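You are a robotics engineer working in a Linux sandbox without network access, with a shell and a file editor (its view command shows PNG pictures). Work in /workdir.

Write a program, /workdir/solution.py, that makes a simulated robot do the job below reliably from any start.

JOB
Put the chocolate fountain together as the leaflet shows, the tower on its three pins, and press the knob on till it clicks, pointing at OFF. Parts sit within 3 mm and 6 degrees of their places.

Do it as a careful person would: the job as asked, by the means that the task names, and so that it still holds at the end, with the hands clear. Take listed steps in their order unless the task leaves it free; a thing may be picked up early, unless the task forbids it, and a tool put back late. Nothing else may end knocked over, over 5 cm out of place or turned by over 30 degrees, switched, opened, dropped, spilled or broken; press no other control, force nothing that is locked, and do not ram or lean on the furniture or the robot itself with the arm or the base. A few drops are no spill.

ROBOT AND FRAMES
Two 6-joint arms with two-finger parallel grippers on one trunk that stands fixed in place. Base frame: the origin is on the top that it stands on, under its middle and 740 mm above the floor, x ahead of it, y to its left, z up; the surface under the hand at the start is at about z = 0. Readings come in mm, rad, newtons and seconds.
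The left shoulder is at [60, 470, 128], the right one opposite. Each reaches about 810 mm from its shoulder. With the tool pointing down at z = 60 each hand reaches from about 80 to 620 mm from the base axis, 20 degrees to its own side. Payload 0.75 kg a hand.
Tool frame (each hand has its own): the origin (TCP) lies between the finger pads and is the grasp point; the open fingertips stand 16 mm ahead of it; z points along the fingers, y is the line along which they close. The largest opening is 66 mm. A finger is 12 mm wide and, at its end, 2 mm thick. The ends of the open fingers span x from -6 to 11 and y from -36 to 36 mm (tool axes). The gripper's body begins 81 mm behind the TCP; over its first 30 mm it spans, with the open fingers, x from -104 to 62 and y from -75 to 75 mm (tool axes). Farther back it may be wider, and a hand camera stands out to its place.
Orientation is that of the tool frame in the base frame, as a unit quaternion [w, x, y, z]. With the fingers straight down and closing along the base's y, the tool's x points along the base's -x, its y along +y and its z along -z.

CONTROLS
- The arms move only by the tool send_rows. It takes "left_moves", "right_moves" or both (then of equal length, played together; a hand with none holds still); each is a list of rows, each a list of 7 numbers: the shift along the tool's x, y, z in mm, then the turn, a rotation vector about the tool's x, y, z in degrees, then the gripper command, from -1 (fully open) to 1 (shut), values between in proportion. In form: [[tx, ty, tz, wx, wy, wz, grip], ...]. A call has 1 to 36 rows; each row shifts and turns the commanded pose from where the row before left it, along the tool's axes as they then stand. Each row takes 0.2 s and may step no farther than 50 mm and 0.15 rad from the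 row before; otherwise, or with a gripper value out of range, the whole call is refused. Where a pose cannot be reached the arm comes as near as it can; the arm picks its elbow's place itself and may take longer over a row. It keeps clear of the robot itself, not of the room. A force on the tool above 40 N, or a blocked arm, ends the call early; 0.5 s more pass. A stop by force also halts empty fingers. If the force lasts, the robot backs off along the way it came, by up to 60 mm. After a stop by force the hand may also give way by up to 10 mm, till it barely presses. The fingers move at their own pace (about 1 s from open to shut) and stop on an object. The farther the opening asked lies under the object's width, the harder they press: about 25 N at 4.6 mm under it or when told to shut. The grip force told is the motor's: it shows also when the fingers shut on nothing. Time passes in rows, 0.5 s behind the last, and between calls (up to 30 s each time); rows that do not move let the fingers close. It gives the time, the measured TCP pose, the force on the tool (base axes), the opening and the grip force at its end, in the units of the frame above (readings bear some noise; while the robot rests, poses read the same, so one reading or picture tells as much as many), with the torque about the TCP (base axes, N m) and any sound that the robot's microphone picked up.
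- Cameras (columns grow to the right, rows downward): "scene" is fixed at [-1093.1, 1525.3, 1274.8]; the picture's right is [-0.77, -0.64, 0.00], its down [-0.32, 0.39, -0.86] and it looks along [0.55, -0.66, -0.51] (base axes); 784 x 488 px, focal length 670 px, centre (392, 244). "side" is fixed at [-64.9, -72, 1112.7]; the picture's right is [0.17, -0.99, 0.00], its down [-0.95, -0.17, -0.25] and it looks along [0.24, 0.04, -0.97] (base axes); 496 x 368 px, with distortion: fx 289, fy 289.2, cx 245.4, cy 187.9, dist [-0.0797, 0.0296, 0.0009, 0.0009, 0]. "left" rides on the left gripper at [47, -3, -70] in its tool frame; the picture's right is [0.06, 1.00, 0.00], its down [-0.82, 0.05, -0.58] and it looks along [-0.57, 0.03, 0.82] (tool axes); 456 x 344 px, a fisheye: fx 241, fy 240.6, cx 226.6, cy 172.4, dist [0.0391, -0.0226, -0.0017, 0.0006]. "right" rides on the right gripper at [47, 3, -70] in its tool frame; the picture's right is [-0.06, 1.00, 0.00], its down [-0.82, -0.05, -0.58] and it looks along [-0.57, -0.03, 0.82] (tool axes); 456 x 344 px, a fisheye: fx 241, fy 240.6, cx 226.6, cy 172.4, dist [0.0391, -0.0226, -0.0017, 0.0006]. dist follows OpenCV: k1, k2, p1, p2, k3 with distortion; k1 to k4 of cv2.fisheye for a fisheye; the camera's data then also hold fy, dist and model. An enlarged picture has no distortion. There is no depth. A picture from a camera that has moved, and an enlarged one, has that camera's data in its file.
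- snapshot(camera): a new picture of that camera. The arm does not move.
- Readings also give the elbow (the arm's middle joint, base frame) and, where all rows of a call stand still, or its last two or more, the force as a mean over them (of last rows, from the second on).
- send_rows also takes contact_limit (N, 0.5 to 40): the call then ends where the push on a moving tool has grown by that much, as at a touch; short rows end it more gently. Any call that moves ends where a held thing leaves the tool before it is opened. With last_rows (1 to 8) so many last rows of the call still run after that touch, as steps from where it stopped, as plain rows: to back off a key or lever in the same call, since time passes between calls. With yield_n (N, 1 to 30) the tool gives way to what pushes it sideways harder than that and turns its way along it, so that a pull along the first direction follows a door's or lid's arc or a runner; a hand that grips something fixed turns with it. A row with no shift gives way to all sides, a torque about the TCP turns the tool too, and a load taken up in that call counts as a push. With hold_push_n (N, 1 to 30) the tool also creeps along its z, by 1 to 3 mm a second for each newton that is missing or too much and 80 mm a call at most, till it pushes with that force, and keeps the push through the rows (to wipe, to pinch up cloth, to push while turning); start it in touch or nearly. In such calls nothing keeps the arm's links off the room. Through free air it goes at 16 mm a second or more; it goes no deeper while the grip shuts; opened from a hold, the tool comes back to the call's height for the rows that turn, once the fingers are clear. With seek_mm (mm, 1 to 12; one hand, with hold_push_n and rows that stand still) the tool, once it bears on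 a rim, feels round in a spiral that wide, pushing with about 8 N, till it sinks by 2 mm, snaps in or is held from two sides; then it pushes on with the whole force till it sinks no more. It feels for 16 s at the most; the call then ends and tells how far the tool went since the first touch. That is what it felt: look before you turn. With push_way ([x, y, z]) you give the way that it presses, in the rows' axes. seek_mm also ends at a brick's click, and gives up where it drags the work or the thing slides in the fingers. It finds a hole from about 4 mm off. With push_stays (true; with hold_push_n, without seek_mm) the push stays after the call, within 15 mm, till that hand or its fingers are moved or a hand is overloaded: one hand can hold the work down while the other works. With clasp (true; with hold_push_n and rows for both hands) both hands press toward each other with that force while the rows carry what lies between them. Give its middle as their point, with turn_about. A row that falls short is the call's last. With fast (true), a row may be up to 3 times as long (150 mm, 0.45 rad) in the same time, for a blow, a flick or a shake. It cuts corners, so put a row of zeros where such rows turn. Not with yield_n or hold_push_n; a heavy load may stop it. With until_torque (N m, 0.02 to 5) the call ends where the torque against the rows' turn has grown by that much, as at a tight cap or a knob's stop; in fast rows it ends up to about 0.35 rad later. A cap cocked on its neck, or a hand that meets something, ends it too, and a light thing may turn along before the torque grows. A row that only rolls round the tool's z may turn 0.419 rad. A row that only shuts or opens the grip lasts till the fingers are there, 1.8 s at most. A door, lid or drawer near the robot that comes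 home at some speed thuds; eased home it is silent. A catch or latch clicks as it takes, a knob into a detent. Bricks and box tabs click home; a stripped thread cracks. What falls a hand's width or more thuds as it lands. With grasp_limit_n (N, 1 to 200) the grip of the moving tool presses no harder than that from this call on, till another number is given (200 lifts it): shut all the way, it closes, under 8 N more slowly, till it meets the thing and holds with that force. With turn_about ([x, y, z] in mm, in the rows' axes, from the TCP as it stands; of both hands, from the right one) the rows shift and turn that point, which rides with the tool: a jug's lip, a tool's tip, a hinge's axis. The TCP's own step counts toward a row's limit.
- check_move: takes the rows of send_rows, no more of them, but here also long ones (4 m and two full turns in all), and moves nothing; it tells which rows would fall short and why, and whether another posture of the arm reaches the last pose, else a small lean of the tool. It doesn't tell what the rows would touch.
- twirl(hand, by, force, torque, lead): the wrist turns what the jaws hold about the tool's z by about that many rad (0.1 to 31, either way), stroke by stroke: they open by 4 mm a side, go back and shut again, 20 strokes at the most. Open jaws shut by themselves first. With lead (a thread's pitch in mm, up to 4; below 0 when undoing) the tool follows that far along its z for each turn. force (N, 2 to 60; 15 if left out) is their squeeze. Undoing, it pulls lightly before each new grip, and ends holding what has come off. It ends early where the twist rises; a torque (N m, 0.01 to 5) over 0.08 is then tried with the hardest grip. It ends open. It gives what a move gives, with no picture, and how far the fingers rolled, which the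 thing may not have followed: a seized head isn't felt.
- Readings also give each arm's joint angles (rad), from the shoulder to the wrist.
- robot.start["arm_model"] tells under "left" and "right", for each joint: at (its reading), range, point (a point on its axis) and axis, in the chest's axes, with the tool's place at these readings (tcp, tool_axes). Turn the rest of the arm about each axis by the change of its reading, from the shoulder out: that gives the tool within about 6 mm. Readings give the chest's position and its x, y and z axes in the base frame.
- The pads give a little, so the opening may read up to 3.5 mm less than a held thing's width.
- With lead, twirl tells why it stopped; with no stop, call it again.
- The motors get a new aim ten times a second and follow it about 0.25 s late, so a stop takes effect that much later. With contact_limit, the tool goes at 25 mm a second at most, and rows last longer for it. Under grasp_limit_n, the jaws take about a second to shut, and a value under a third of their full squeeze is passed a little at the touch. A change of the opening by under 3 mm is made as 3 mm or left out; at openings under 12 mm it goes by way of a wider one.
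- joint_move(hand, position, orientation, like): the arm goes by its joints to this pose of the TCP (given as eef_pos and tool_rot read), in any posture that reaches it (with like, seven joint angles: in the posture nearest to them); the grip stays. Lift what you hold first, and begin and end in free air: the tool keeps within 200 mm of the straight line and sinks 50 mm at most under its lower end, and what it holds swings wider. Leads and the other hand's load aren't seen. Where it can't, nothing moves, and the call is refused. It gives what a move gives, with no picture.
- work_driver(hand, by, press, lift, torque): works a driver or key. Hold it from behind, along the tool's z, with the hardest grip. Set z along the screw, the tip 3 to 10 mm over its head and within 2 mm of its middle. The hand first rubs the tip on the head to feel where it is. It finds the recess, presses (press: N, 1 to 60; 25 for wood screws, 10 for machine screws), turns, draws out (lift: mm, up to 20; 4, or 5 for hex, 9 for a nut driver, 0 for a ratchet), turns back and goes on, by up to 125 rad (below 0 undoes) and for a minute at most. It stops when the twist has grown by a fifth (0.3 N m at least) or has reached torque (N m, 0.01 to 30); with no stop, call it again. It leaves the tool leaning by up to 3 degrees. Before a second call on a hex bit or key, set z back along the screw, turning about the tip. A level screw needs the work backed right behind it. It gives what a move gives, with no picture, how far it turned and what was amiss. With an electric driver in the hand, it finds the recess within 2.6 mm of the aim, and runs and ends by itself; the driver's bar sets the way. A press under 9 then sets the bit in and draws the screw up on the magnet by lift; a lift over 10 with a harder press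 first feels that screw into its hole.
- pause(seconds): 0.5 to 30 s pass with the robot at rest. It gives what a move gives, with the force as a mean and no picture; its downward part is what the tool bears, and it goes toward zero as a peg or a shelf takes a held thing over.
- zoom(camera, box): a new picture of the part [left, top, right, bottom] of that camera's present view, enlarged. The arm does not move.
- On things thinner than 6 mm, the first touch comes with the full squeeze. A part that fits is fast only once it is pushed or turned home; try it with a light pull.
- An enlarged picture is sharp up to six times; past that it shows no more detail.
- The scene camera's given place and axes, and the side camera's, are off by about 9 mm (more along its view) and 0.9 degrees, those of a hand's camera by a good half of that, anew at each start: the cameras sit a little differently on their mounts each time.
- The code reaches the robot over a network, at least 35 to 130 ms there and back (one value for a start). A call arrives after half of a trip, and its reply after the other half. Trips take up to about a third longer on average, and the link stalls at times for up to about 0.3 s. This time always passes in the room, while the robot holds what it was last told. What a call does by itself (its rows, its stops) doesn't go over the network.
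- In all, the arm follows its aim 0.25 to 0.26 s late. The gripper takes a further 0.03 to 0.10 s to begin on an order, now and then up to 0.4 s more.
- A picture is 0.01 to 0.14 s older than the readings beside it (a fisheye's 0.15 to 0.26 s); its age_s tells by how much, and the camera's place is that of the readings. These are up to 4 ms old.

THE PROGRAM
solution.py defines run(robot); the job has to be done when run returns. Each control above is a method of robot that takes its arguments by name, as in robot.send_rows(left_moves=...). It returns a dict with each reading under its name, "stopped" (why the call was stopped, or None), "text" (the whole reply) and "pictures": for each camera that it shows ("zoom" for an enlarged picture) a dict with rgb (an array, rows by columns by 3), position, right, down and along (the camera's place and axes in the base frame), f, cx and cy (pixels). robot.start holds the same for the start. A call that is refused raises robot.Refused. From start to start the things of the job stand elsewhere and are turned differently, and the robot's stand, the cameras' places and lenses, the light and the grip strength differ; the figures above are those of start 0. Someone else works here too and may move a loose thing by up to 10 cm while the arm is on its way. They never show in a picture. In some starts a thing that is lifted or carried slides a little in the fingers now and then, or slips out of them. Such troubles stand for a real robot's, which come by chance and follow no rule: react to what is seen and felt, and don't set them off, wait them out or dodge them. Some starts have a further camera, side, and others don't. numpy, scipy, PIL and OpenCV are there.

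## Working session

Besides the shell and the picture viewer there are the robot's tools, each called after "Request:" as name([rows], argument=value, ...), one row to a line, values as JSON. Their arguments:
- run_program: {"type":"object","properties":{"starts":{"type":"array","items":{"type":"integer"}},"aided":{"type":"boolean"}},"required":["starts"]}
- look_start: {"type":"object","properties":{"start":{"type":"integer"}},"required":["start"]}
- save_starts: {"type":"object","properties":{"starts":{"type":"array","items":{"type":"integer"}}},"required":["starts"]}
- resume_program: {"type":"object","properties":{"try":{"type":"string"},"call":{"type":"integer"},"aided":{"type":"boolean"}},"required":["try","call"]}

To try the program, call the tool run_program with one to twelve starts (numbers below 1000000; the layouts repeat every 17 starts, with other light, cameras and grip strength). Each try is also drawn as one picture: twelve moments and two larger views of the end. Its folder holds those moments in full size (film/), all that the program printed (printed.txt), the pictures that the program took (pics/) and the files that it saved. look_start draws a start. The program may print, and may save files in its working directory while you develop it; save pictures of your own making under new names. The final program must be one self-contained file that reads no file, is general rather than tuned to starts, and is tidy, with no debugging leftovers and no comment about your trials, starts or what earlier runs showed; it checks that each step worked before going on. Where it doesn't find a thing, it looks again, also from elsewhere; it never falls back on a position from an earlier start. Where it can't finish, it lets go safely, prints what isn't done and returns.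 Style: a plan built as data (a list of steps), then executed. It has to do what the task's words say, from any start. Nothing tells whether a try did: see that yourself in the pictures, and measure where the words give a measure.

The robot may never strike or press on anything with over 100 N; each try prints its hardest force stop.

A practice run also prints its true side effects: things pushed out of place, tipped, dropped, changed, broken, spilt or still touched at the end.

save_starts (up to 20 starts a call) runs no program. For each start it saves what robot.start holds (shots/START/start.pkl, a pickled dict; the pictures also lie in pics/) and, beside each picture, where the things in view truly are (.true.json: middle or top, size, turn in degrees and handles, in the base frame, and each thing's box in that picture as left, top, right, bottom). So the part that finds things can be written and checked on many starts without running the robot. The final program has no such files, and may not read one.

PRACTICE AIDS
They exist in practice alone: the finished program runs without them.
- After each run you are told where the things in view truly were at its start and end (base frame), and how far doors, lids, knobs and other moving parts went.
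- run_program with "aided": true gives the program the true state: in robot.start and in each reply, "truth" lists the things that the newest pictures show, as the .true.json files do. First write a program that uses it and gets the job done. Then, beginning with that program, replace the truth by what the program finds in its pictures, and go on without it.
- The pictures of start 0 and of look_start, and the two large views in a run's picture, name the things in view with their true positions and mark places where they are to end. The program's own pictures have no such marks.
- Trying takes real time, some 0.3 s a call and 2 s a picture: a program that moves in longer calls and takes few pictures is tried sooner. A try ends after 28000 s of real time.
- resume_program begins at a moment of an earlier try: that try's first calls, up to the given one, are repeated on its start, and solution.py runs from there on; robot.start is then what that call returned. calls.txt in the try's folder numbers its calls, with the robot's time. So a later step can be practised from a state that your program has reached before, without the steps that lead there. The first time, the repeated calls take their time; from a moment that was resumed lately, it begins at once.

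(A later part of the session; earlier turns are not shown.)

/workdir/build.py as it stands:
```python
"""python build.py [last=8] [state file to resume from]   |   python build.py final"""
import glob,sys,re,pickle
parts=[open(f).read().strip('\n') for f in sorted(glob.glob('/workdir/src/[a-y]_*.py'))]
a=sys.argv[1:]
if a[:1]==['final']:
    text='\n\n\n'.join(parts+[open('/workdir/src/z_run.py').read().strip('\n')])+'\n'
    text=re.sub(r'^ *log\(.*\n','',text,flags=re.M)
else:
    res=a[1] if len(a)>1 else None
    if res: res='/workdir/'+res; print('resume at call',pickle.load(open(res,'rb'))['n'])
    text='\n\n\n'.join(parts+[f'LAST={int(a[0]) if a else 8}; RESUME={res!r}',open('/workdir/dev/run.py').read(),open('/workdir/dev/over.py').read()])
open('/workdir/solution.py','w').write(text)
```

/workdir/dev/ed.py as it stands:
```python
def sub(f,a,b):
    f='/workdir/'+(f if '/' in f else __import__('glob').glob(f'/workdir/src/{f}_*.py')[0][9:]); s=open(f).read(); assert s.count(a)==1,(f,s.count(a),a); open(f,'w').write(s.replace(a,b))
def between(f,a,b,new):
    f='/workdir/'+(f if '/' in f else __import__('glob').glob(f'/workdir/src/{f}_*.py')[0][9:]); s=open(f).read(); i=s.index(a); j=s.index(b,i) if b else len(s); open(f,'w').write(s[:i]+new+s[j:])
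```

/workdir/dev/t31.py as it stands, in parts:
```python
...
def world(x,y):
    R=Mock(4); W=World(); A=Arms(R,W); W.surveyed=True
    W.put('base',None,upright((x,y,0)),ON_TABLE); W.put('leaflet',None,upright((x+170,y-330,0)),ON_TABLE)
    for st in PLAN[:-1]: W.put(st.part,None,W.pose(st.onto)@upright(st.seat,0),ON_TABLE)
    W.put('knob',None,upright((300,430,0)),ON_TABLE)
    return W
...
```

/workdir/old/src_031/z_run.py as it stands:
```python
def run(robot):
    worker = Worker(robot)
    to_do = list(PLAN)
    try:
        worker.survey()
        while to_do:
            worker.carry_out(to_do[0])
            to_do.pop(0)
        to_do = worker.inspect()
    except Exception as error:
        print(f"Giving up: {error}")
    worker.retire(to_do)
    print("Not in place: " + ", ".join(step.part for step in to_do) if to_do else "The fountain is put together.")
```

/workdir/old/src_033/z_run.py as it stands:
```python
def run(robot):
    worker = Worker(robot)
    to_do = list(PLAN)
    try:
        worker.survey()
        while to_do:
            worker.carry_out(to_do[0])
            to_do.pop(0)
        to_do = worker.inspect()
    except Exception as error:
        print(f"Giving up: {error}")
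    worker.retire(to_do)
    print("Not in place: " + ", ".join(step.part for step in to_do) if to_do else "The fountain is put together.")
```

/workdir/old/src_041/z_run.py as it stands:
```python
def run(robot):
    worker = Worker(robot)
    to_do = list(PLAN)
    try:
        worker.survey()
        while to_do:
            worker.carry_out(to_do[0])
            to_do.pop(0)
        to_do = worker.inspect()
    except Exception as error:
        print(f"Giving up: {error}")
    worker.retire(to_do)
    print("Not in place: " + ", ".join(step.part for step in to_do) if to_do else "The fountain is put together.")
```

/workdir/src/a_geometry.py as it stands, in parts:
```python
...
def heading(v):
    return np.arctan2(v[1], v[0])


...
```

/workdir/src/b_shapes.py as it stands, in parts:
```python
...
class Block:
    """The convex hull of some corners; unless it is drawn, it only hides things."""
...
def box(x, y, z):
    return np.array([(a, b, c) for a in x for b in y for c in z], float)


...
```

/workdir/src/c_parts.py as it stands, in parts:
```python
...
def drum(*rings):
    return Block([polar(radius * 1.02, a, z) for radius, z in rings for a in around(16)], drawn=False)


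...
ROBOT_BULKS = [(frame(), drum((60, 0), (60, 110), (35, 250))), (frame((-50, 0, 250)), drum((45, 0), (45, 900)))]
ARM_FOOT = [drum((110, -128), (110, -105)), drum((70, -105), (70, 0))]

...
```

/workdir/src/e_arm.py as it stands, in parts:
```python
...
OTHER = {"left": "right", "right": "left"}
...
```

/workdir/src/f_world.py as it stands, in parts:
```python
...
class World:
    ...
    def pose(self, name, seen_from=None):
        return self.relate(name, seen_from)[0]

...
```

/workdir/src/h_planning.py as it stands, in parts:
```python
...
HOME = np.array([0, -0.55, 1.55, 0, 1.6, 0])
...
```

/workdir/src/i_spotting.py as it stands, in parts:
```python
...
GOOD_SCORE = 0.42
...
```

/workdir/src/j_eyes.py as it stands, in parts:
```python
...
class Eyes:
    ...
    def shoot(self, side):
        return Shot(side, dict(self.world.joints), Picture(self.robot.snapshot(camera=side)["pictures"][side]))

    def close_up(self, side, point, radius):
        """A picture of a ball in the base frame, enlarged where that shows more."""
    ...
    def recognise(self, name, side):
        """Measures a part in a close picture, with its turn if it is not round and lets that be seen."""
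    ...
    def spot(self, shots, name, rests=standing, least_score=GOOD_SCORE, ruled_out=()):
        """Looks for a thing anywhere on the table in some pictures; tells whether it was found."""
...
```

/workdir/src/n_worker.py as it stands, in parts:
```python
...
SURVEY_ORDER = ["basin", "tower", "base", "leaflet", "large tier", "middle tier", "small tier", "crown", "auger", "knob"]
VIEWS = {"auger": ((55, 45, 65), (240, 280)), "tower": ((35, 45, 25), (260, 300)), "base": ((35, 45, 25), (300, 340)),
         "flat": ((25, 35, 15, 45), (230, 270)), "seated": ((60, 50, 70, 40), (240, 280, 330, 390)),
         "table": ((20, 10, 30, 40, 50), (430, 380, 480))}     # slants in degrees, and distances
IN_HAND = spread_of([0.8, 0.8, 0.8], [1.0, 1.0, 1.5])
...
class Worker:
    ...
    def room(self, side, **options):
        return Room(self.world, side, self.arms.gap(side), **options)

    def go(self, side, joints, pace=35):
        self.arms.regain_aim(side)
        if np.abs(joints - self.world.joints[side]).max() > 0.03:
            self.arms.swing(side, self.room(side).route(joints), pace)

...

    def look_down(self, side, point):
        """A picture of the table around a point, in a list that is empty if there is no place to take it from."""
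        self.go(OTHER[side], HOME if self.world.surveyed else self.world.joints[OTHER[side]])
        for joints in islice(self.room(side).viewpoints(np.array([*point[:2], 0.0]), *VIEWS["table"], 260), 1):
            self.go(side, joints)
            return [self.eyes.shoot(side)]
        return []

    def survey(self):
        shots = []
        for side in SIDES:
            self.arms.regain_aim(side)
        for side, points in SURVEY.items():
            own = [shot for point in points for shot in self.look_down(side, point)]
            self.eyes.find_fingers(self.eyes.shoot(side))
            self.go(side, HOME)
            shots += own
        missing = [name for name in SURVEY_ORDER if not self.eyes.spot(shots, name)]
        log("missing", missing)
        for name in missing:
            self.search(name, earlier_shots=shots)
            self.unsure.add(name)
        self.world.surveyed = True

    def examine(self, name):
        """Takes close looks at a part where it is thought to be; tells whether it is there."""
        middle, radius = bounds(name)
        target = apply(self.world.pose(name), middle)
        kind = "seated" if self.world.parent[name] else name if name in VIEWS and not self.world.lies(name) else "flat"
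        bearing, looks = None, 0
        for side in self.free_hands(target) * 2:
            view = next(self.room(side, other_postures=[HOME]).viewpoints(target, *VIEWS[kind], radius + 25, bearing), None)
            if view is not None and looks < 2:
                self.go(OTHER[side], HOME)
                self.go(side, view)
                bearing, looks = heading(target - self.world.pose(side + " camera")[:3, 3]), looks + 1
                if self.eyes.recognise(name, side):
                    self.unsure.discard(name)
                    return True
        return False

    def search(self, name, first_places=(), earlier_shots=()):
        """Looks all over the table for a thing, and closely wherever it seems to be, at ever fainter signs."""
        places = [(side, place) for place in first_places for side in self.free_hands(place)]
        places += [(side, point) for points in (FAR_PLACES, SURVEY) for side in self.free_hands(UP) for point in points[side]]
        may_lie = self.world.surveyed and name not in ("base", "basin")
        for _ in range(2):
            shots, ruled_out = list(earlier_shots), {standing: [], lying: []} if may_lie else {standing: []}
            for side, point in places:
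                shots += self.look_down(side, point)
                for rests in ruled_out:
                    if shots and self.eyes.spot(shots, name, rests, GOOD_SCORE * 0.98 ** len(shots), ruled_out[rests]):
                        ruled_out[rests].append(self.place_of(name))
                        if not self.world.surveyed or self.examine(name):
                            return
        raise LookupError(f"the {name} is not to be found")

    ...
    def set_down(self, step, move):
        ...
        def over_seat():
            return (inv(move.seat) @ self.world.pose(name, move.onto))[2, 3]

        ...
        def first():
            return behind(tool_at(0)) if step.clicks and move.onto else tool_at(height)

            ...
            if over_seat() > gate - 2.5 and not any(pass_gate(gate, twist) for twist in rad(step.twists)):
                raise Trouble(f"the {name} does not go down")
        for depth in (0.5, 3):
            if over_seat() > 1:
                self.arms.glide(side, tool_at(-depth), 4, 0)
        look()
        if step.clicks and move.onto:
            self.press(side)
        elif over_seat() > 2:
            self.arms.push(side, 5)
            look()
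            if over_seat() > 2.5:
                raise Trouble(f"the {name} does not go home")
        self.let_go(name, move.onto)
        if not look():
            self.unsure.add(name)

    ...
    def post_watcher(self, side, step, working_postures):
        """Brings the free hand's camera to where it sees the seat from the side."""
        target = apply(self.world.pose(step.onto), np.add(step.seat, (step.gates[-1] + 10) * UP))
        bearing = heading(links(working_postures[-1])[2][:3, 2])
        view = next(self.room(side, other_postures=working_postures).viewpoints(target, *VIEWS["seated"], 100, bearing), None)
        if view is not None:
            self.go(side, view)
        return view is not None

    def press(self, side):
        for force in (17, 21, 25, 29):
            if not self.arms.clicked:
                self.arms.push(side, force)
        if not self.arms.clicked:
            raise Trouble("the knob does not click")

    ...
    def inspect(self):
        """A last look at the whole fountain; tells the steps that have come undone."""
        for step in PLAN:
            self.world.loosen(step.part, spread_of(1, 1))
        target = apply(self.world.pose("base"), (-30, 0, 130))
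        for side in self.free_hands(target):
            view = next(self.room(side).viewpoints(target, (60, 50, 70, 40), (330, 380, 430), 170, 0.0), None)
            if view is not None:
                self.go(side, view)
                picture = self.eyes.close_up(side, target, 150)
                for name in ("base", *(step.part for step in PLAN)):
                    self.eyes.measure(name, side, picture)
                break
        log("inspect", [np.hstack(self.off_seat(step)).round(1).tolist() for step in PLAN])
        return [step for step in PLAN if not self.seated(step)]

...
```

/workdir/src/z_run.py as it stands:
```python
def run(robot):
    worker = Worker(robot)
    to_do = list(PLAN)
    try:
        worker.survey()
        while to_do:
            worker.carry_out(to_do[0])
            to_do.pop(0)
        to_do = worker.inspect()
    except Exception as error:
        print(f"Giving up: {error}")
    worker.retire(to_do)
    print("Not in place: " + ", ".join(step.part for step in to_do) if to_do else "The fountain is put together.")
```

View /workdir/runs/043_start600/film.png

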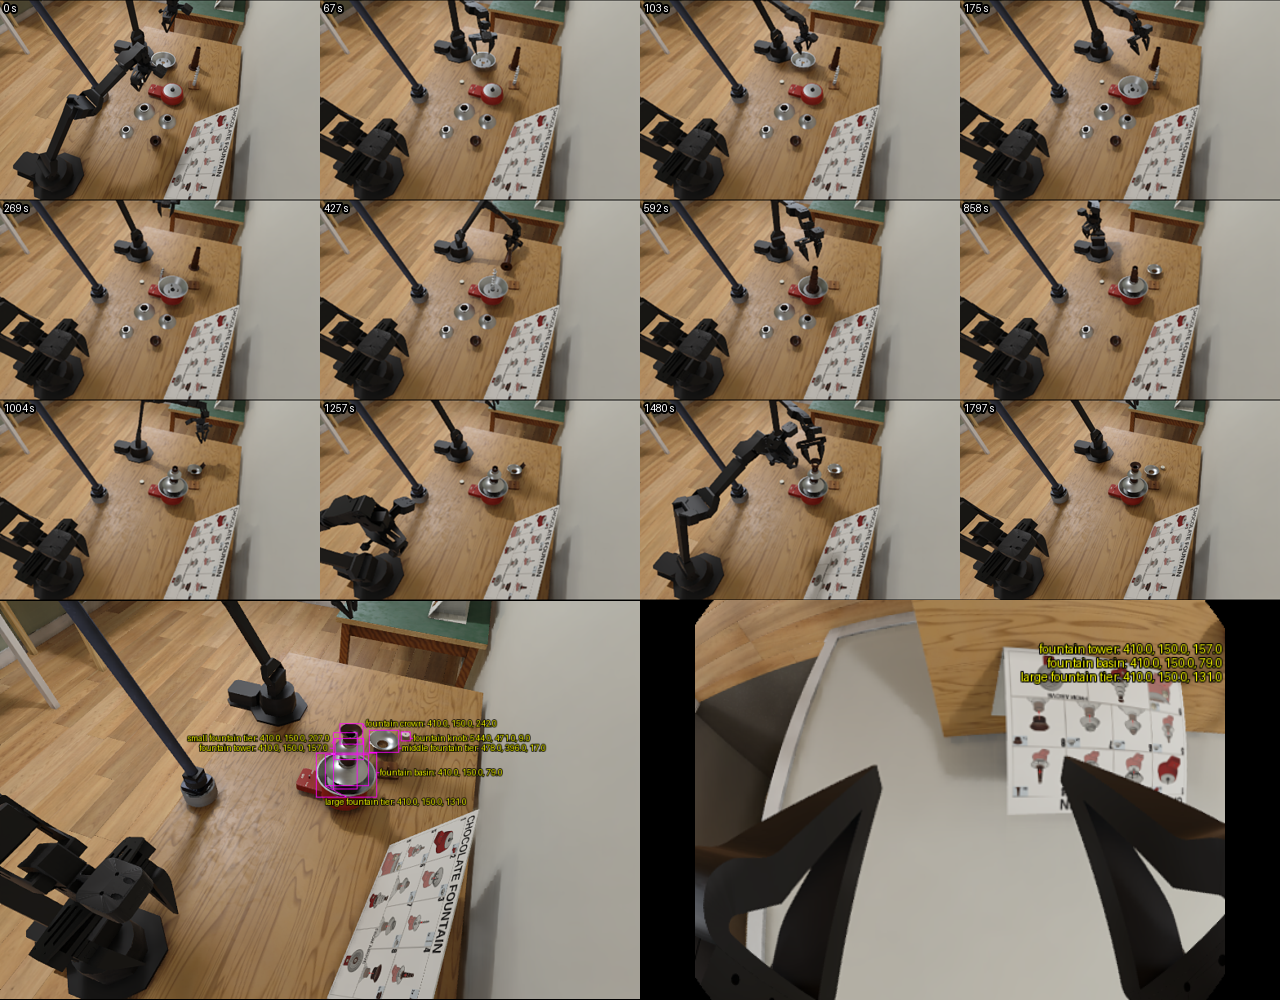

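```bash
cd /workdir; grep -v '^[0-9]* \. ' runs/043_start600/log.txt | awk '$1>=519' | grep -vE "spot crown" | cut -c1-170 | awk '{k=$2 $3 $4 $5 $6; if(k!=p) print; p=k}' | head -110
```

```text
528 measure crown left False 0.28 386 0.60 [ 0.82 -0.63 -0.46  0.19 -0.1  -0.01] #224
530 measure crown left False 0.17 385 2.30 [-2.54  1.65  0.83 -0.05 -0.24  0.03] #225
532 move crown left 1.04 tower [  0.   0. 154.] [ 0.36 -0.11 -0.93]
541 measure crown left False 0.24 378 24.80 [-0.46 -1.92 -2.96  0.14  0.46  0.1 ] #230
541 TROUBLE the crown is not where it was
546 measure crown left False 0.29 437 17.90 [-4.44 -2.35 -1.98 -0.43  0.41 -0.26] #231
548 measure crown left False 0.34 472 15.40 [ 0.02 -3.99 -3.52 -0.51  0.09 -0.14] #232
552 measure crown left False 0.26 382 0.60 [ 0.92  1.07  0.12 -0.02  0.05  0.  ] #234
554 measure crown left False 0.20 389 1.00 [-0.67  1.72 -0.42 -0.1  -0.01  0.01] #235
556 move crown left 1.40 tower [  0.   0. 154.] [ 0.33 -0.19 -0.92]
566 measure crown left False 0.30 376 7.90 [-0.08 -1.81 -0.77 -0.44 -0.02  0.1 ] #240
566 TROUBLE the crown is not where it was
571 measure crown left True 0.43 431 23.70 [-0.01 -4.85 -1.35 -0.68  1.26 -0.22] #241
571 move crown left 1.45 tower [  0.   0. 154.] [ 0.34 -0.19 -0.92]
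574 measure crown left True 0.47 426 22.40 [ 0.07 -3.78 -2.27 -1.38  0.53 -0.04] #242
576 measure crown left True 0.55 416 12.70 [-0.27 -1.18 -0.66 -1.15 -0.28  0.07] #243
578 measure crown left False 0.29 380 16.60 [-0.59 -1.75 -1.79  0.51  0.25  0.07] #244
578 TROUBLE the crown is not where it was
583 measure crown left False 0.30 445 18.70 [-2.68 -3.7  -1.05 -1.02  0.06 -0.26] #245
585 measure crown left False 0.31 476 11.70 [ 0.02 -4.33 -0.96 -0.32  0.01 -0.25] #246
589 measure crown left False 0.24 388 8.30 [ 3.31 -1.91  2.32  0.02 -0.07  0.  ] #248
591 measure crown left False 0.17 391 15.90 [-5.79  5.64  2.08  0.07  0.2   0.07] #249
593 move crown left 2.00 tower [  0.   0. 154.] [ 0.36 -0.28 -0.89]
601 gap crown 56.40 58.00
603 hold crown 17.54 0.38
608 look True [-2.34 -1.18 22.18 -0.06  0.87 -0.14] 56.40
608 hold crown 17.49 0.37
611 at gate [ 0.02 -0.29 14.16 -0.07 -0.02 -0.05]
613 measure tower left False 0.00 0 0.00 [ 0. -0.  0.  0.  0. -0.] #263
614 measure tower right False 0.61 15 1.80 [-0.13  0.39 -0.59 -0.19 -0.06  0.  ] #265
614 look True [-0.65  0.53  6.43 -0.12  0.26  0.38] 56.40
616 measure tower left False 0.00 0 0.00 [ 0.  0. -0.  0.  0. -0.] #269
617 measure tower right False 0.00 0 0.00 [ 0. -0.  0. -0. -0. -0.] #271
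617 look True [ 0.21 -0.04 -0.14 -0.17 -0.11 -0.09] 56.40
620 measure tower left False 0.00 0 0.00 [ 0. -0.  0. -0.  0. -0.] #275
621 measure tower right False 0.00 0 0.00 [-0.  0.  0.  0.  0.  0.] #277
621 look True [ 0.04  0.05 -0.25 -0.11  0.01 -0.08] 66.00
621 RESULT crown [-0.05 -0.03 -0.22] 0.09 0.00
621 STATE 7 t 1494.50 cpu 131.30
625 turn knob left [0.2  0.87 0.95 0.94 0.88 0.32 0.16 0.15 0.06 0.09 0.11 0.13 0.11 0.09 0.1  0.09 0.08 0.09 0.03 0.08 0.07 0.06 0.05 0.03 0.03 0.04 0.03 0.04 0.08 0.08 
625 move knob left 4.78 base [-112.1    0.    30.3] [ 0.14  0.1  -0.99]
634 gap knob 27.60 28.60
636 INJECT knob 50 [398.52 466.63  64.79] [0.17 0.98 0.  ]
643 TROUBLE toppled
644 LOST knob [409.62 519.21  96.53] 0.00
645 TROUBLE the left arm cannot reach along its line
647 measure knob left True 0.59 82 15.40 [-2.38 44.4  -3.89 -0.7  -1.17  0.04] #287
648 turn knob left [-0.04 -0.06  0.08  0.06 -0.07 -0.03  0.09  0.09  0.16 -0.01 -0.02 -0.06 -0.05  0.11  0.1   0.1   0.07 -0.07  0.07  0.1   0.15  0.15  0.08 -0.   -0.   
650 measure knob left False 0.25 184 4.30 [-0.8   1.24  5.82  3.42  2.69 -0.05] #289
652 spot knob standing 0.66 [406.39 574.75   0.  ] [0. 0. 1.]
654 measure knob left False 0.21 180 0.20 [ 0.21 -0.91  0.12  0.12  0.01 -0.  ] #291
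656 measure knob left False 0.31 178 6.70 [ 3.41 -3.92  1.51  0.39 -0.42  0.01] #292
656 spot knob lying 0.77 [411.53 569.41  14.79] [-0.87  0.5   0.  ]
657 move knob left 10.75 None [540. 475.   0.] [ 0.53 -0.35 -0.77]
669 gap knob 27.80 28.60
671 hold knob 5.24 0.57
674 SLID knob 0.69 0.76 2.96 [ 0.58 -0.12 -0.32  0.41 -2.57  0.05]
674 look True [ 0.92  1.41 42.43  0.55 -2.13  0.66] 27.00
674 hold knob 5.52 0.59
677 SLID knob 0.60 0.65 0.66 [-4.02  0.22  0.68  0.08  1.32 -0.07]
677 look True [-1.97 -5.1  11.4  -1.02  0.5  -0.79] 27.00
679 look True [-1.91 -5.46 11.67 -0.87  0.46 -1.15] 27.00
679 TROUBLE the knob does not go home
682 SLID knob 0.73 0.81 9.54 [ 4.31 -0.05 -0.8  -0.21 -0.76  0.01]
682 move knob left 9.17 None [540. 475.   0.] [ 0.27  0.69 -0.67]
682 hold knob 5.81 0.59
683 look True [ 1.35 -4.41 50.66 -0.36 -0.14 -0.81] 27.00
683 hold knob 5.81 0.59
686 SLID knob 0.59 0.63 0.49 [-2.29  0.02  0.44  0.04  0.36 -0.01]
686 look True [-1.1  -4.44  9.07 -0.84 -0.16 -0.86] 27.00
688 look True [-1.61 -5.34  9.43 -0.65 -0.11 -1.3 ] 26.80
688 TROUBLE the knob does not go home
691 move knob left 9.23 None [540. 475.   0.] [ 0.28  0.69 -0.66]
691 hold knob 5.49 0.59
692 look True [ 0.71 -4.36 52.49 -0.62 -0.71 -0.71] 26.80
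692 hold knob 5.52 0.59
695 look True [ 1.24 -3.71  5.8  -0.87 -0.19 -0.37] 26.80
697 SWINGS knob 0 [0.66 0.62 0.36 0.42 0.39 0.41 0.37 0.42 0.39 0.49 0.45 0.58 0.35 0.43 0.38 0.43 0.49 0.59 0.35 0.44 0.36 0.58 0.48 0.33 0.37 0.58 0.31 0.55]
697 look True [ 1.38 -4.33  5.5  -0.72 -0.17 -0.75] 26.80
697 TROUBLE the knob does not go home
700 move knob left 9.20 None [540. 475.   0.] [ 0.28  0.68 -0.68]
700 hold knob 5.66 0.59
701 look True [ 0.89 -4.2  49.84 -1.01  0.36 -0.77] 26.80
701 hold knob 5.71 0.59
704 SWINGS knob 0 [0.57 0.53 0.32 0.51 0.43 0.37 0.38 0.34 0.37 0.46 0.51 0.49 0.33 0.43 0.41 0.42 0.46 0.45 0.31 0.39 0.35 0.5  0.38 0.38 0.39 0.42 0.27 0.51]
704 look True [ 1.09 -3.12  4.76 -0.34 -0.07 -0.5 ] 26.80
706 SWINGS knob 0 [0.66 0.61 0.34 0.37 0.34 0.39 0.38 0.38 0.28 0.34 0.4  0.56 0.33 0.35 0.36 0.38 0.56 0.46 0.3  0.32 0.35 0.59 0.4  0.42 0.3  0.56 0.33 0.44]
706 look True [ 1.19 -3.37  4.35 -0.3  -0.07 -0.83] 26.80
706 TROUBLE the knob does not go home
709 move knob left 9.12 None [540. 475.   0.] [ 0.27  0.69 -0.67]
709 hold knob 6.05 0.59
710 look True [-0.27 -2.54 47.97 -1.23 -0.43 -0.62] 25.70
710 hold knob 6.09 0.59
713 SWINGS knob 17 [0.48 0.52 0.39 0.32 0.36 0.39 0.38 0.36 0.24 0.37 0.4  0.4  0.37 0.38 0.4  0.34 0.34 0.63 0.28 0.32 0.37 0.43 0.42 0.42 0.38 0.38 0.25 0.29]
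713 look True [ 6.39  0.55 18.59 10.01 11.44 23.82] 25.70
715 SWINGS knob 4 [0.56 0.51 0.41 0.6  0.69 0.61 0.31 0.43 0.32 0.4  0.5  0.45 0.32 0.33 0.39 0.32 0.41 0.38 0.38 0.45 0.43 0.61 0.68 0.34 0.28 0.41 0.32 0.4 ]
715 look True [ 1.02 -1.54 14.29 -0.35  4.7  23.68] 25.70
715 TROUBLE the knob does not go home
718 SLID knob 0.41 0.75 23.12 [  0.29  -0.92 -12.62  -1.36  -4.39  -0.15]
718 move knob left 9.23 None [540. 475.   0.] [ 0.26  0.69 -0.68]
718 hold knob 5.65 0.67
719 look True [-0.44 -2.76 46.6  -0.83  0.31 13.67] 25.70
719 hold knob 5.72 0.67
721 SLID knob 0.13 0.73 1.24 [-0.01 -0.19 15.04  1.58  2.51  0.05]
721 SWINGS knob 0 [0.78 0.57 0.31 0.28 0.24 0.24 0.26 0.22 0.28 0.22 0.49 0.57 0.19 0.22 0.25 0.23 0.29 0.29 0.24 0.28 0.26 0.71 0.26 0.15 0.26 0.22 0.24 0.32]
721 measure knob left True 0.73 76 12.30 [-0.01 -0.19 15.04  1.58  2.51  0.05] #320
721 look True [-0.34 -0.99 14.97  1.52  2.5  -0.06] 25.70
723 SWINGS knob 13 [0.6  0.52 0.3  0.65 0.3  0.27 0.41 0.2  0.4  0.17 0.46 0.7  0.17 0.7  0.25 0.23 0.19 0.29 0.16 0.63 0.19 0.64 0.67 0.21 0.28 0.54 0.24 0.55]
723 look True [ 3.77 -1.94 14.96  1.71  2.13 13.2 ] 25.70
723 TROUBLE the knob does not go home
```

```bash
cd /workdir/dev && python - <<'E'
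from ed import *
between('n','    def look_down(','    def survey(','''    def go_to_look(self, side, viewpoints):
        """Brings an empty hand to the first of some viewpoints that it can get to; tells whether there was one."""
        for joints in islice(viewpoints, 3):
            with suppress(Trouble):
                self.go(side, joints)
                return True
        return False

    def look_down(self, side, point):
        """A picture of the table around a point, in a list that is empty if there is no place to take it from."""
        self.go(OTHER[side], HOME if self.world.surveyed else self.world.joints[OTHER[side]])
        viewpoints = self.room(side).viewpoints(np.array([*point[:2], 0.0]), *VIEWS["table"], 260)
        return [self.eyes.shoot(side)] if self.go_to_look(side, viewpoints) else []

''')
between('n','''            view = next(self.room(side, other_postures=[HOME]).viewpoints(target, *VIEWS[kind]''','''        return False

    def search(''','''            if looks < 2:
                self.go(OTHER[side], HOME)
                if self.go_to_look(side, self.room(side).viewpoints(target, *VIEWS[kind], radius + 25, bearing)):
                    bearing, looks = heading(target - self.world.pose(side + " camera")[:3, 3]), looks + 1
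                    if self.eyes.recognise(name, side):
                        self.unsure.discard(name)
                        return True
''')
between('n','''        view = next(self.room(side, other_postures=working_postures)''','    def press(','''        room = self.room(side, other_postures=working_postures)
        return self.go_to_look(side, room.viewpoints(target, *VIEWS["seated"], 100, bearing))

''')
between('n','''            view = next(self.room(side).viewpoints(target, (60, 50''','''                picture = self.eyes.close_up(side, target, 150)''','''            if self.go_to_look(side, self.room(side).viewpoints(target, *VIEWS["fountain"], 170, 0.0)):
''')
sub('n','''         "table": ((20, 10, 30, 40, 50), (430, 380, 480))}     # slants in degrees, and distances''','''         "fountain": ((60, 50, 70, 40), (330, 380, 430)), "table": ((20, 10, 30, 40, 50), (430, 380, 480))}''')
sub('n','''VIEWS = {"auger"''','''# The slants in degrees and the distances from which things are looked at, the best liked first.
VIEWS = {"auger"''')
sub('n','''        elif over_seat() > 2:
''','''        elif move.onto and over_seat() > 2:
''')
E
sed -n '/def examine/,/def search/p' ../src/n_worker.py; sed -n '/def inspect/,/def retire/p' ../src/n_worker.py
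```

```text
    def examine(self, name):
        """Takes close looks at a part where it is thought to be; tells whether it is there."""
        middle, radius = bounds(name)
        target = apply(self.world.pose(name), middle)
        kind = "seated" if self.world.parent[name] else name if name in VIEWS and not self.world.lies(name) else "flat"
        bearing, looks = None, 0
        for side in self.free_hands(target) * 2:
            if looks < 2:
                self.go(OTHER[side], HOME)
                if self.go_to_look(side, self.room(side).viewpoints(target, *VIEWS[kind], radius + 25, bearing)):
                    bearing, looks = heading(target - self.world.pose(side + " camera")[:3, 3]), looks + 1
                    if self.eyes.recognise(name, side):
                        self.unsure.discard(name)
                        return True
        return False

    def search(self, name, first_places=(), earlier_shots=()):
    def inspect(self):
        """A last look at the whole fountain; tells the steps that have come undone."""
        for step in PLAN:
            self.world.loosen(step.part, spread_of(1, 1))
        target = apply(self.world.pose("base"), (-30, 0, 130))
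        for side in self.free_hands(target):
            if self.go_to_look(side, self.room(side).viewpoints(target, *VIEWS["fountain"], 170, 0.0)):
                picture = self.eyes.close_up(side, target, 150)
                for name in ("base", *(step.part for step in PLAN)):
                    self.eyes.measure(name, side, picture)
                break
        log("inspect", [np.hstack(self.off_seat(step)).round(1).tolist() for step in PLAN])
        return [step for step in PLAN if not self.seated(step)]

    def retire(self, to_do):
```

```bash
cd /workdir; : > dev/over.py; python build.py 8 runs/041_start598/state5.pkl
```

```text
resume at call 258
```

Request:
resume_program(try="041_start598", call=258)

```text
start 598: the program ran to its end; ended at 2843 s after 554 calls; force stops 0; side effects: none; picture: runs/044_start598/film.png
truly, at the start (base frame, mm): fountain basin middle [191.0, 312.0, 17.0], turned 172.0 degrees; fountain auger middle [356.0, 250.0, 92.0], turned -70.0 degrees; fountain tower middle [448.0, 374.0, 83.0], turned 73.0 degrees; large fountain tier middle [144.0, -57.0, 19.0], turned 173.0 degrees; middle fountain tier middle [289.0, -104.0, 17.0], turned -77.0 degrees; small fountain tier middle [-6.0, -144.0, 15.0], turned 162.0 degrees; fountain crown middle [116.0, -331.0, 14.0], turned 98.0 degrees; fountain knob middle [47.0, 212.0, 9.0], turned 50.0 degrees; auger stand middle [356.0, 250.0, 13.0], turned -70.0 degrees; leaflet middle [514.0, -267.0, 133.0], turned -87.0 degrees; fountain base middle [223.0, 100.0, 45.0], turned -90.0 degrees
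truly, at the end (base frame, mm): fountain basin middle [260.0, 101.0, 79.0], turned 149.0 degrees; fountain auger middle [260.0, 100.0, 152.0], turned -90.0 degrees; fountain tower middle [260.0, 100.0, 157.0], turned 29.0 degrees; large fountain tier middle [260.0, 100.0, 131.0], turned 123.0 degrees; middle fountain tier middle [260.0, 100.0, 171.0], turned -108.0 degrees; small fountain tier middle [155.0, -46.0, 15.0], turned 58.0 degrees; fountain crown middle [116.0, -331.0, 14.0], turned 98.0 degrees; fountain knob middle [47.0, 212.0, 9.0], turned 50.0 degrees; leaflet middle [514.0, -267.0, 133.0], turned -87.0 degrees
small tier: the right arm stopped short: stopped in row 32 (right hand): the held thing left the tool; the commanded pose is now the measured one
LookupError: the small tier is not to be found
NOT DONE ['small tier', 'crown', 'knob']
```

```bash
cd /workdir; grep -v '^[0-9]* \. ' runs/044_start598/log.txt | cut -c1-150 | head -60
```

```text
258 STATE 5 t 0 cpu 0.56
258 move small tier right 3.70 tower [  0.   0. 118.] [-0.72  0.26 -0.64]
269 gap small tier 38.10 39.00
271 hold small tier 11.70 0.22
272 REPLY send_rows {'stopped': 'stopped in row 32 (right hand): the held thing left the tool; the commanded pose is now the measured one', 'heard': '
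272 TROUBLE the right arm stopped short: stopped in row 32 (right hand): the held thing left the tool; the commanded pose is now the measured one
274 LOST small tier [162.23   6.33 221.64] 0.00
280 measure small tier left False 0.21 362 10.70 [  4.18 -37.34   2.28  -1.59   0.38  -0.02] #5
284 measure small tier right False 0.19 324 12.70 [-22.7  -30.3   -7.44  -0.71  -3.27   0.  ] #6
287 spot small tier standing 0.66 [148.42 -60.85   0.  ] [0. 0. 1.]
287 measure small tier left False 0.40 70 0.20 [ 3.28 -3.46  0.31 -0.07  0.06  0.01] #7
290 measure small tier right False 0.27 388 9.90 [14.96  8.29 -1.18 -0.41 -1.3  -0.  ] #8
294 measure small tier left False 0.19 392 7.00 [15.74 24.32 -1.93  0.56 -0.22  0.02] #9
294 spot small tier lying 0.68 [161.1  -35.27  34.24] [-0.28 -0.78 -0.55]
298 measure small tier right False 0.17 325 15.40 [-4.29  0.24 11.03 -0.31  0.15 -0.16] #11
302 measure small tier left False 0.24 295 14.70 [ 5.54  4.61  0.03 -0.45 -1.49 -0.14] #12
306 spot small tier standing 0.46 [148.55 -34.72   0.  ] [0. 0. 1.]
306 measure small tier left False 0.32 68 0.10 [-0.62  0.72 -0.06  0.    0.05 -0.02] #14
308 measure small tier right False 0.25 413 2.50 [ 1.28  0.96 -0.75  0.3  -0.59 -0.01] #15
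312 measure small tier left False 0.18 395 14.40 [-2.47  7.69 -2.92  0.35  0.01 -0.  ] #16
312 spot small tier lying 0.37 [142.75  -7.74  34.24] [ 0.72 -0.42 -0.55]
314 spot small tier standing 0.43 [148.14 -34.56   0.  ] [0. 0. 1.]
314 measure small tier left False 0.31 66 1.10 [ 2.6  -1.22  0.04 -0.05 -0.12  0.08] #18
314 measure small tier left False 0.00 0 0.00 [ 0.  0. -0.  0. -0.  0.] #19
317 measure small tier right False 0.22 412 5.10 [-2.95  3.52  0.2  -0.33 -0.2   0.01] #20
321 measure small tier left False 0.20 386 2.20 [ 0.72 -3.11 -0.78 -0.11 -0.13  0.01] #21
321 spot small tier lying 0.39 [159.48 -43.05  34.24] [ 0.53 -0.64 -0.55]
324 spot small tier standing 0.46 [147.51 -34.14   0.  ] [0. 0. 1.]
324 measure small tier left False 0.31 68 0.10 [-0.59  0.64 -0.04 -0.    0.04 -0.02] #23
324 measure small tier left False 0.00 0 0.00 [-0.  0.  0.  0.  0. -0.] #24
324 measure small tier left False 0.00 0 0.00 [-0.  0.  0.  0. -0. -0.] #25
327 measure small tier right False 0.27 412 4.20 [-1.78  2.35  0.61  0.81  0.14  0.  ] #26
331 measure small tier left False 0.22 394 26.10 [ 2.32  8.42 -4.89  0.3  -0.7  -0.  ] #27
331 spot small tier lying 0.39 [159.17 -43.14  34.24] [ 0.53 -0.64 -0.55]
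331 measure small tier left False 0.26 61 0.30 [0.09 1.34 0.45 0.07 0.17 0.11] #29
331 measure small tier left False 0.00 0 0.00 [-0.  0.  0.  0.  0.  0.] #30
331 measure small tier left False 0.00 0 0.00 [-0.  0. -0.  0. -0.  0.] #31
335 measure small tier right False 0.21 245 4.90 [ 1.18 -2.64 -3.87  0.01  0.76 -0.04] #32
339 measure small tier left False 0.20 336 9.50 [ 1.38 -6.69 -2.79  2.28 -1.36  1.31] #33
342 spot small tier standing 0.48 [147.15 -33.75   0.  ] [0. 0. 1.]
342 measure small tier left False 0.31 69 0.10 [-0.51  0.73 -0.11  0.01  0.04 -0.02] #35
342 measure small tier left False 0.00 0 0.00 [ 0. -0. -0. -0. -0. -0.] #36
342 measure small tier left False 0.00 0 0.00 [0. 0. 0. 0. 0. 0.] #37
342 measure small tier left False 0.00 0 0.00 [ 0.  0.  0. -0.  0.  0.] #38
345 measure small tier right False 0.24 415 5.10 [ 0.48 -2.6  -1.49  0.5  -0.44 -0.02] #39
349 measure small tier left False 0.19 396 19.30 [ 4.16  8.39 -2.43  0.26 -0.64  0.01] #40
349 spot small tier lying 0.34 [664.47 291.8   34.24] [-0.14  0.82 -0.55]
351 spot small tier standing 0.29 [146.99 -31.35   0.  ] [0. 0. 1.]
351 spot small tier lying 0.42 [-94.85 471.3   34.24] [-0.14 -0.82 -0.55]
351 measure small tier left False 0.39 56 3.40 [-12.51  11.68  19.54  -0.31  -0.55  -0.17] #41
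351 measure small tier left False 0.00 0 0.00 [-0.  0. -0.  0. -0. -0.] #42
351 measure small tier left False 0.00 0 0.00 [ 0. -0.  0. -0. -0.  0.] #43
351 measure small tier left False 0.00 0 0.00 [-0.  0.  0. -0. -0.  0.] #44
351 measure small tier left False 0.00 0 0.00 [0. 0. 0. 0. 0. 0.] #45
353 measure small tier left False 0.17 334 6.70 [ 5.29  6.82 -7.86  2.74  0.84  1.83] #47
356 REPLY send_rows {'left hand out of reach, approached as far as the arm can': "row 35 (row 35: the arm would meet the robot's body; short by 6.0 mm
358 REPLY send_rows {'left hand out of reach, approached as far as the arm can': "row 13 (row 13: the arm would meet the robot's body; short by 2.0 mm
360 REPLY send_rows {'left hand out of reach, approached as far as the arm can': "row 7 (row 7: the arm would meet the robot's body; short by 1.0 mm a
365 spot small tier standing 0.33 [146.63 -30.82   0.  ] [0. 0. 1.]
365 spot small tier lying 0.42 [-94.8  471.56  34.24] [-0.14 -0.82 -0.55]
```

View /workdir/runs/044_start598/film.png

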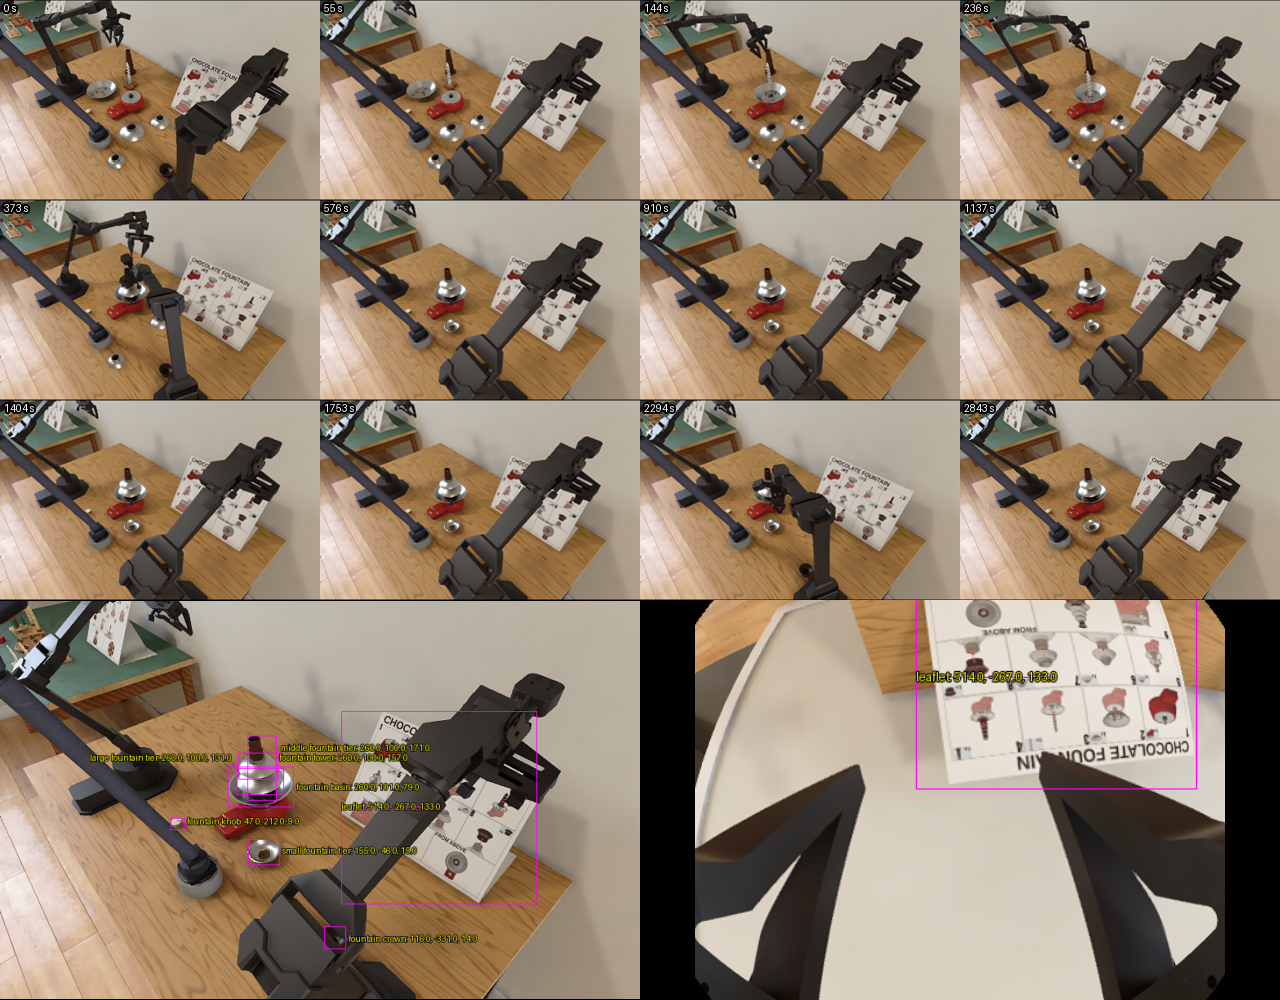

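```bash
cd /workdir; ls runs/044_start598/pics | wc -l; python - <<'E'
import cv2,glob,numpy as np
fs=sorted(glob.glob('/workdir/runs/044_start598/fits/04[1-8].jpg'))
ims=[cv2.resize(cv2.imread(f),(456,344)) for f in (fs[0],fs[-2])]
cv2.imwrite('/workdir/v/foot.png',np.hstack(ims)); print(fs)
E
```

```text
264
['/workdir/runs/044_start598/fits/041.jpg', '/workdir/runs/044_start598/fits/042.jpg', '/workdir/runs/044_start598/fits/043.jpg', '/workdir/runs/044_start598/fits/044.jpg', '/workdir/runs/044_start598/fits/045.jpg', '/workdir/runs/044_start598/fits/046.jpg', '/workdir/runs/044_start598/fits/047.jpg', '/workdir/runs/044_start598/fits/048.jpg']
```

View /workdir/v/foot.png

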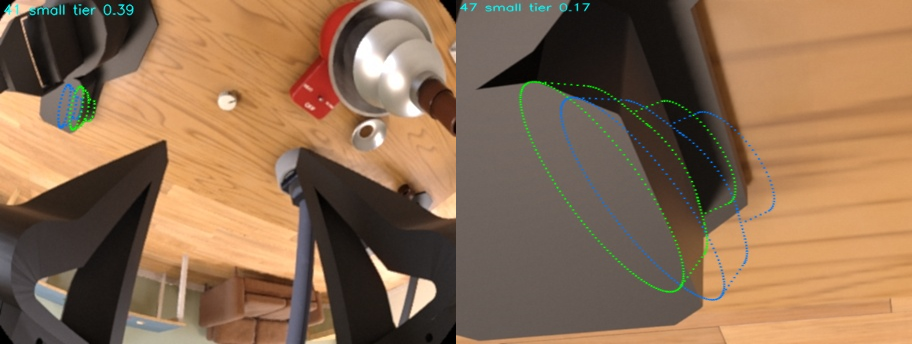

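```bash
cd /workdir/dev && python - <<'E'
from ed import *
sub('c','''ARM_FOOT = [drum((110, -128), (110, -105)), drum((70, -105), (70, 0))]''','''ARM_FOOT = [drum((110, -128), (110, -105)), drum((70, -105), (70, 0)),
            Block(box((-180, 0), (-48, 48), (-128, -65)), drawn=False)]''')
sub('n','''                    if shots and self.eyes.spot(shots, name, rests, GOOD_SCORE * 0.98 ** len(shots), ruled_out[rests]):
''','''                    used = shots if rests is standing else shots[-2:]
                    if used and self.eyes.spot(used, name, rests, GOOD_SCORE * 0.98 ** len(used), ruled_out[rests]):
''')
E
cd ..; rm -rf old/src_044; cp -r src old/src_044; python build.py
```

```text
(no output)
```

Request:
run_program(starts=[564,581,615])

```text
start 564: the program ran to its end; ended at 837 s after 426 calls; force stops 0; side effects: none; picture: runs/045_start564/film.png
truly, at the start (base frame, mm): fountain basin middle [191.0, 312.0, 17.0], turned 172.0 degrees; fountain auger middle [356.0, 250.0, 92.0], turned -70.0 degrees; fountain tower middle [448.0, 374.0, 83.0], turned 73.0 degrees; large fountain tier middle [144.0, -57.0, 19.0], turned 173.0 degrees; middle fountain tier middle [289.0, -104.0, 17.0], turned -77.0 degrees; small fountain tier middle [-6.0, -144.0, 15.0], turned 162.0 degrees; fountain crown middle [116.0, -331.0, 14.0], turned 98.0 degrees; fountain knob middle [47.0, 212.0, 9.0], turned 50.0 degrees; auger stand middle [356.0, 250.0, 13.0], turned -70.0 degrees; leaflet middle [514.0, -267.0, 133.0], turned -87.0 degrees; fountain base middle [223.0, 100.0, 45.0], turned -90.0 degrees
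truly, at the end (base frame, mm): fountain basin middle [260.0, 100.0, 79.0], turned 150.0 degrees; fountain auger middle [260.0, 100.0, 152.0], turned -90.0 degrees; fountain tower middle [260.0, 100.0, 157.0], turned 29.0 degrees; large fountain tier middle [260.0, 100.0, 131.0], turned 128.0 degrees; middle fountain tier middle [260.0, 101.0, 171.0], turned -107.0 degrees; small fountain tier middle [260.0, 101.0, 207.0], turned 102.0 degrees; fountain crown middle [116.0, -331.0, 14.0], turned 98.0 degrees; fountain knob middle [47.0, 212.0, 9.0], turned 50.0 degrees; leaflet middle [514.0, -267.0, 133.0], turned -87.0 degrees
crown: the right arm stopped short: right hand out of reach, approached as far as the arm can
crown: the right arm stopped short: right hand out of reach, approached as far as the arm can
crown: the right arm stopped short: right hand out of reach, approached as far as the arm can
crown: the right arm stopped short: right hand out of reach, approached as far as the arm can
crown: the right arm stopped short: right hand out of reach, approached as far as the arm can
crown: the right arm stopped short: right hand out of reach, approached as far as the arm can
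crown: the right arm stopped short: right hand out of reach, approached as far as the arm can
crown: the right arm stopped short: right hand out of reach, approached as far as the arm can
crown: the right arm stopped short: right hand out of reach, approached as far as the arm can
crown: the right arm stopped short: right hand out of reach, approached as far as the arm can
crown: the right arm stopped short: right hand out of reach, approached as far as the arm can
crown: the right arm stopped short: right hand out of reach, approached as far as the arm can
<run_path>.Trouble: the crown does not come to its place
NOT DONE ['crown', 'knob']

start 581: the program ran to its end; ended at 919 s after 478 calls; force stops 0; side effects: none; picture: runs/045_start581/film.png
truly, at the start (base frame, mm): fountain basin middle [191.0, 312.0, 17.0], turned 172.0 degrees; fountain auger middle [356.0, 250.0, 92.0], turned -70.0 degrees; fountain tower middle [448.0, 374.0, 83.0], turned 73.0 degrees; large fountain tier middle [144.0, -57.0, 19.0], turned 173.0 degrees; middle fountain tier middle [289.0, -104.0, 17.0], turned -77.0 degrees; small fountain tier middle [-6.0, -144.0, 15.0], turned 162.0 degrees; fountain crown middle [116.0, -331.0, 14.0], turned 98.0 degrees; fountain knob middle [47.0, 212.0, 9.0], turned 50.0 degrees; fountain base middle [223.0, 100.0, 45.0], turned -90.0 degrees; auger stand middle [356.0, 250.0, 13.0], turned -70.0 degrees; leaflet middle [514.0, -267.0, 133.0], turned -87.0 degrees
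truly, at the end (base frame, mm): fountain basin middle [260.0, 100.0, 79.0], turned 150.0 degrees; fountain auger middle [260.0, 100.0, 152.0], turned -88.0 degrees; fountain tower middle [260.0, 100.0, 157.0], turned 30.0 degrees; large fountain tier middle [260.0, 100.0, 131.0], turned 124.0 degrees; middle fountain tier middle [260.0, 100.0, 171.0], turned -107.0 degrees; small fountain tier middle [260.0, 100.0, 207.0], turned 101.0 degrees; fountain crown middle [116.0, -331.0, 14.0], turned 98.0 degrees; fountain knob middle [47.0, 212.0, 9.0], turned 50.0 degrees; leaflet middle [514.0, -267.0, 133.0], turned -87.0 degrees
large tier: the right arm stopped short: stopped in row 8 (right hand): the held thing left the tool; the commanded pose is now the measured one
crown: the right arm stopped short: right hand out of reach, approached as far as the arm can
crown: the right arm stopped short: right hand out of reach, approached as far as the arm can
crown: the right arm stopped short: right hand out of reach, approached as far as the arm can
crown: the right arm stopped short: right hand out of reach, approached as far as the arm can
crown: the right arm stopped short: right hand out of reach, approached as far as the arm can
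crown: the right arm stopped short: right hand out of reach, approached as far as the arm can
crown: the right arm stopped short: right hand out of reach, approached as far as the arm can
crown: the right arm stopped short: right hand out of reach, approached as far as the arm can
crown: the right arm stopped short: right hand out of reach, approached as far as the arm can
crown: the right arm stopped short: right hand out of reach, approached as far as the arm can
crown: the right arm stopped short: right hand out of reach, approached as far as the arm can
crown: the right arm stopped short: right hand out of reach, approached as far as the arm can
<run_path>.Trouble: the crown does not come to its place
NOT DONE ['crown', 'knob']

start 615: the program ran to its end; ended at 843 s after 433 calls; force stops 0; side effects: none; picture: runs/045_start615/film.png
truly, at the start (base frame, mm): fountain basin middle [191.0, 312.0, 17.0], turned 172.0 degrees; fountain auger middle [356.0, 250.0, 92.0], turned -70.0 degrees; fountain tower middle [448.0, 374.0, 83.0], turned 73.0 degrees; large fountain tier middle [144.0, -57.0, 19.0], turned 173.0 degrees; middle fountain tier middle [289.0, -104.0, 17.0], turned -77.0 degrees; small fountain tier middle [-6.0, -144.0, 15.0], turned 162.0 degrees; fountain crown middle [116.0, -331.0, 14.0], turned 98.0 degrees; fountain knob middle [47.0, 212.0, 9.0], turned 50.0 degrees; auger stand middle [356.0, 250.0, 13.0], turned -70.0 degrees; leaflet middle [514.0, -267.0, 133.0], turned -87.0 degrees; fountain base middle [223.0, 100.0, 45.0], turned -90.0 degrees
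truly, at the end (base frame, mm): fountain basin middle [260.0, 101.0, 79.0], turned 149.0 degrees; fountain auger middle [260.0, 100.0, 152.0], turned -90.0 degrees; fountain tower middle [261.0, 100.0, 157.0], turned 29.0 degrees; large fountain tier middle [261.0, 101.0, 131.0], turned 123.0 degrees; middle fountain tier middle [261.0, 100.0, 171.0], turned -108.0 degrees; small fountain tier middle [261.0, 100.0, 207.0], turned 101.0 degrees; fountain crown middle [116.0, -331.0, 14.0], turned 98.0 degrees; fountain knob middle [47.0, 212.0, 9.0], turned 50.0 degrees; leaflet middle [514.0, -267.0, 133.0], turned -87.0 degrees
crown: the right arm stopped short: right hand out of reach, approached as far as the arm can
crown: the right arm stopped short: right hand out of reach, approached as far as the arm can
crown: the right arm stopped short: right hand out of reach, approached as far as the arm can
crown: the right arm stopped short: right hand out of reach, approached as far as the arm can
crown: the right arm stopped short: right hand out of reach, approached as far as the arm can
crown: the right arm stopped short: right hand out of reach, approached as far as the arm can
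crown: the right arm stopped short: right hand out of reach, approached as far as the arm can
crown: the right arm stopped short: right hand out of reach, approached as far as the arm can
crown: the right arm stopped short: right hand out of reach, approached as far as the arm can
crown: the right arm stopped short: right hand out of reach, approached as far as the arm can
crown: the right arm stopped short: right hand out of reach, approached as far as the arm can
crown: the right arm stopped short: right hand out of reach, approached as far as the arm can
<run_path>.Trouble: the crown does not come to its place
NOT DONE ['crown', 'knob']
```

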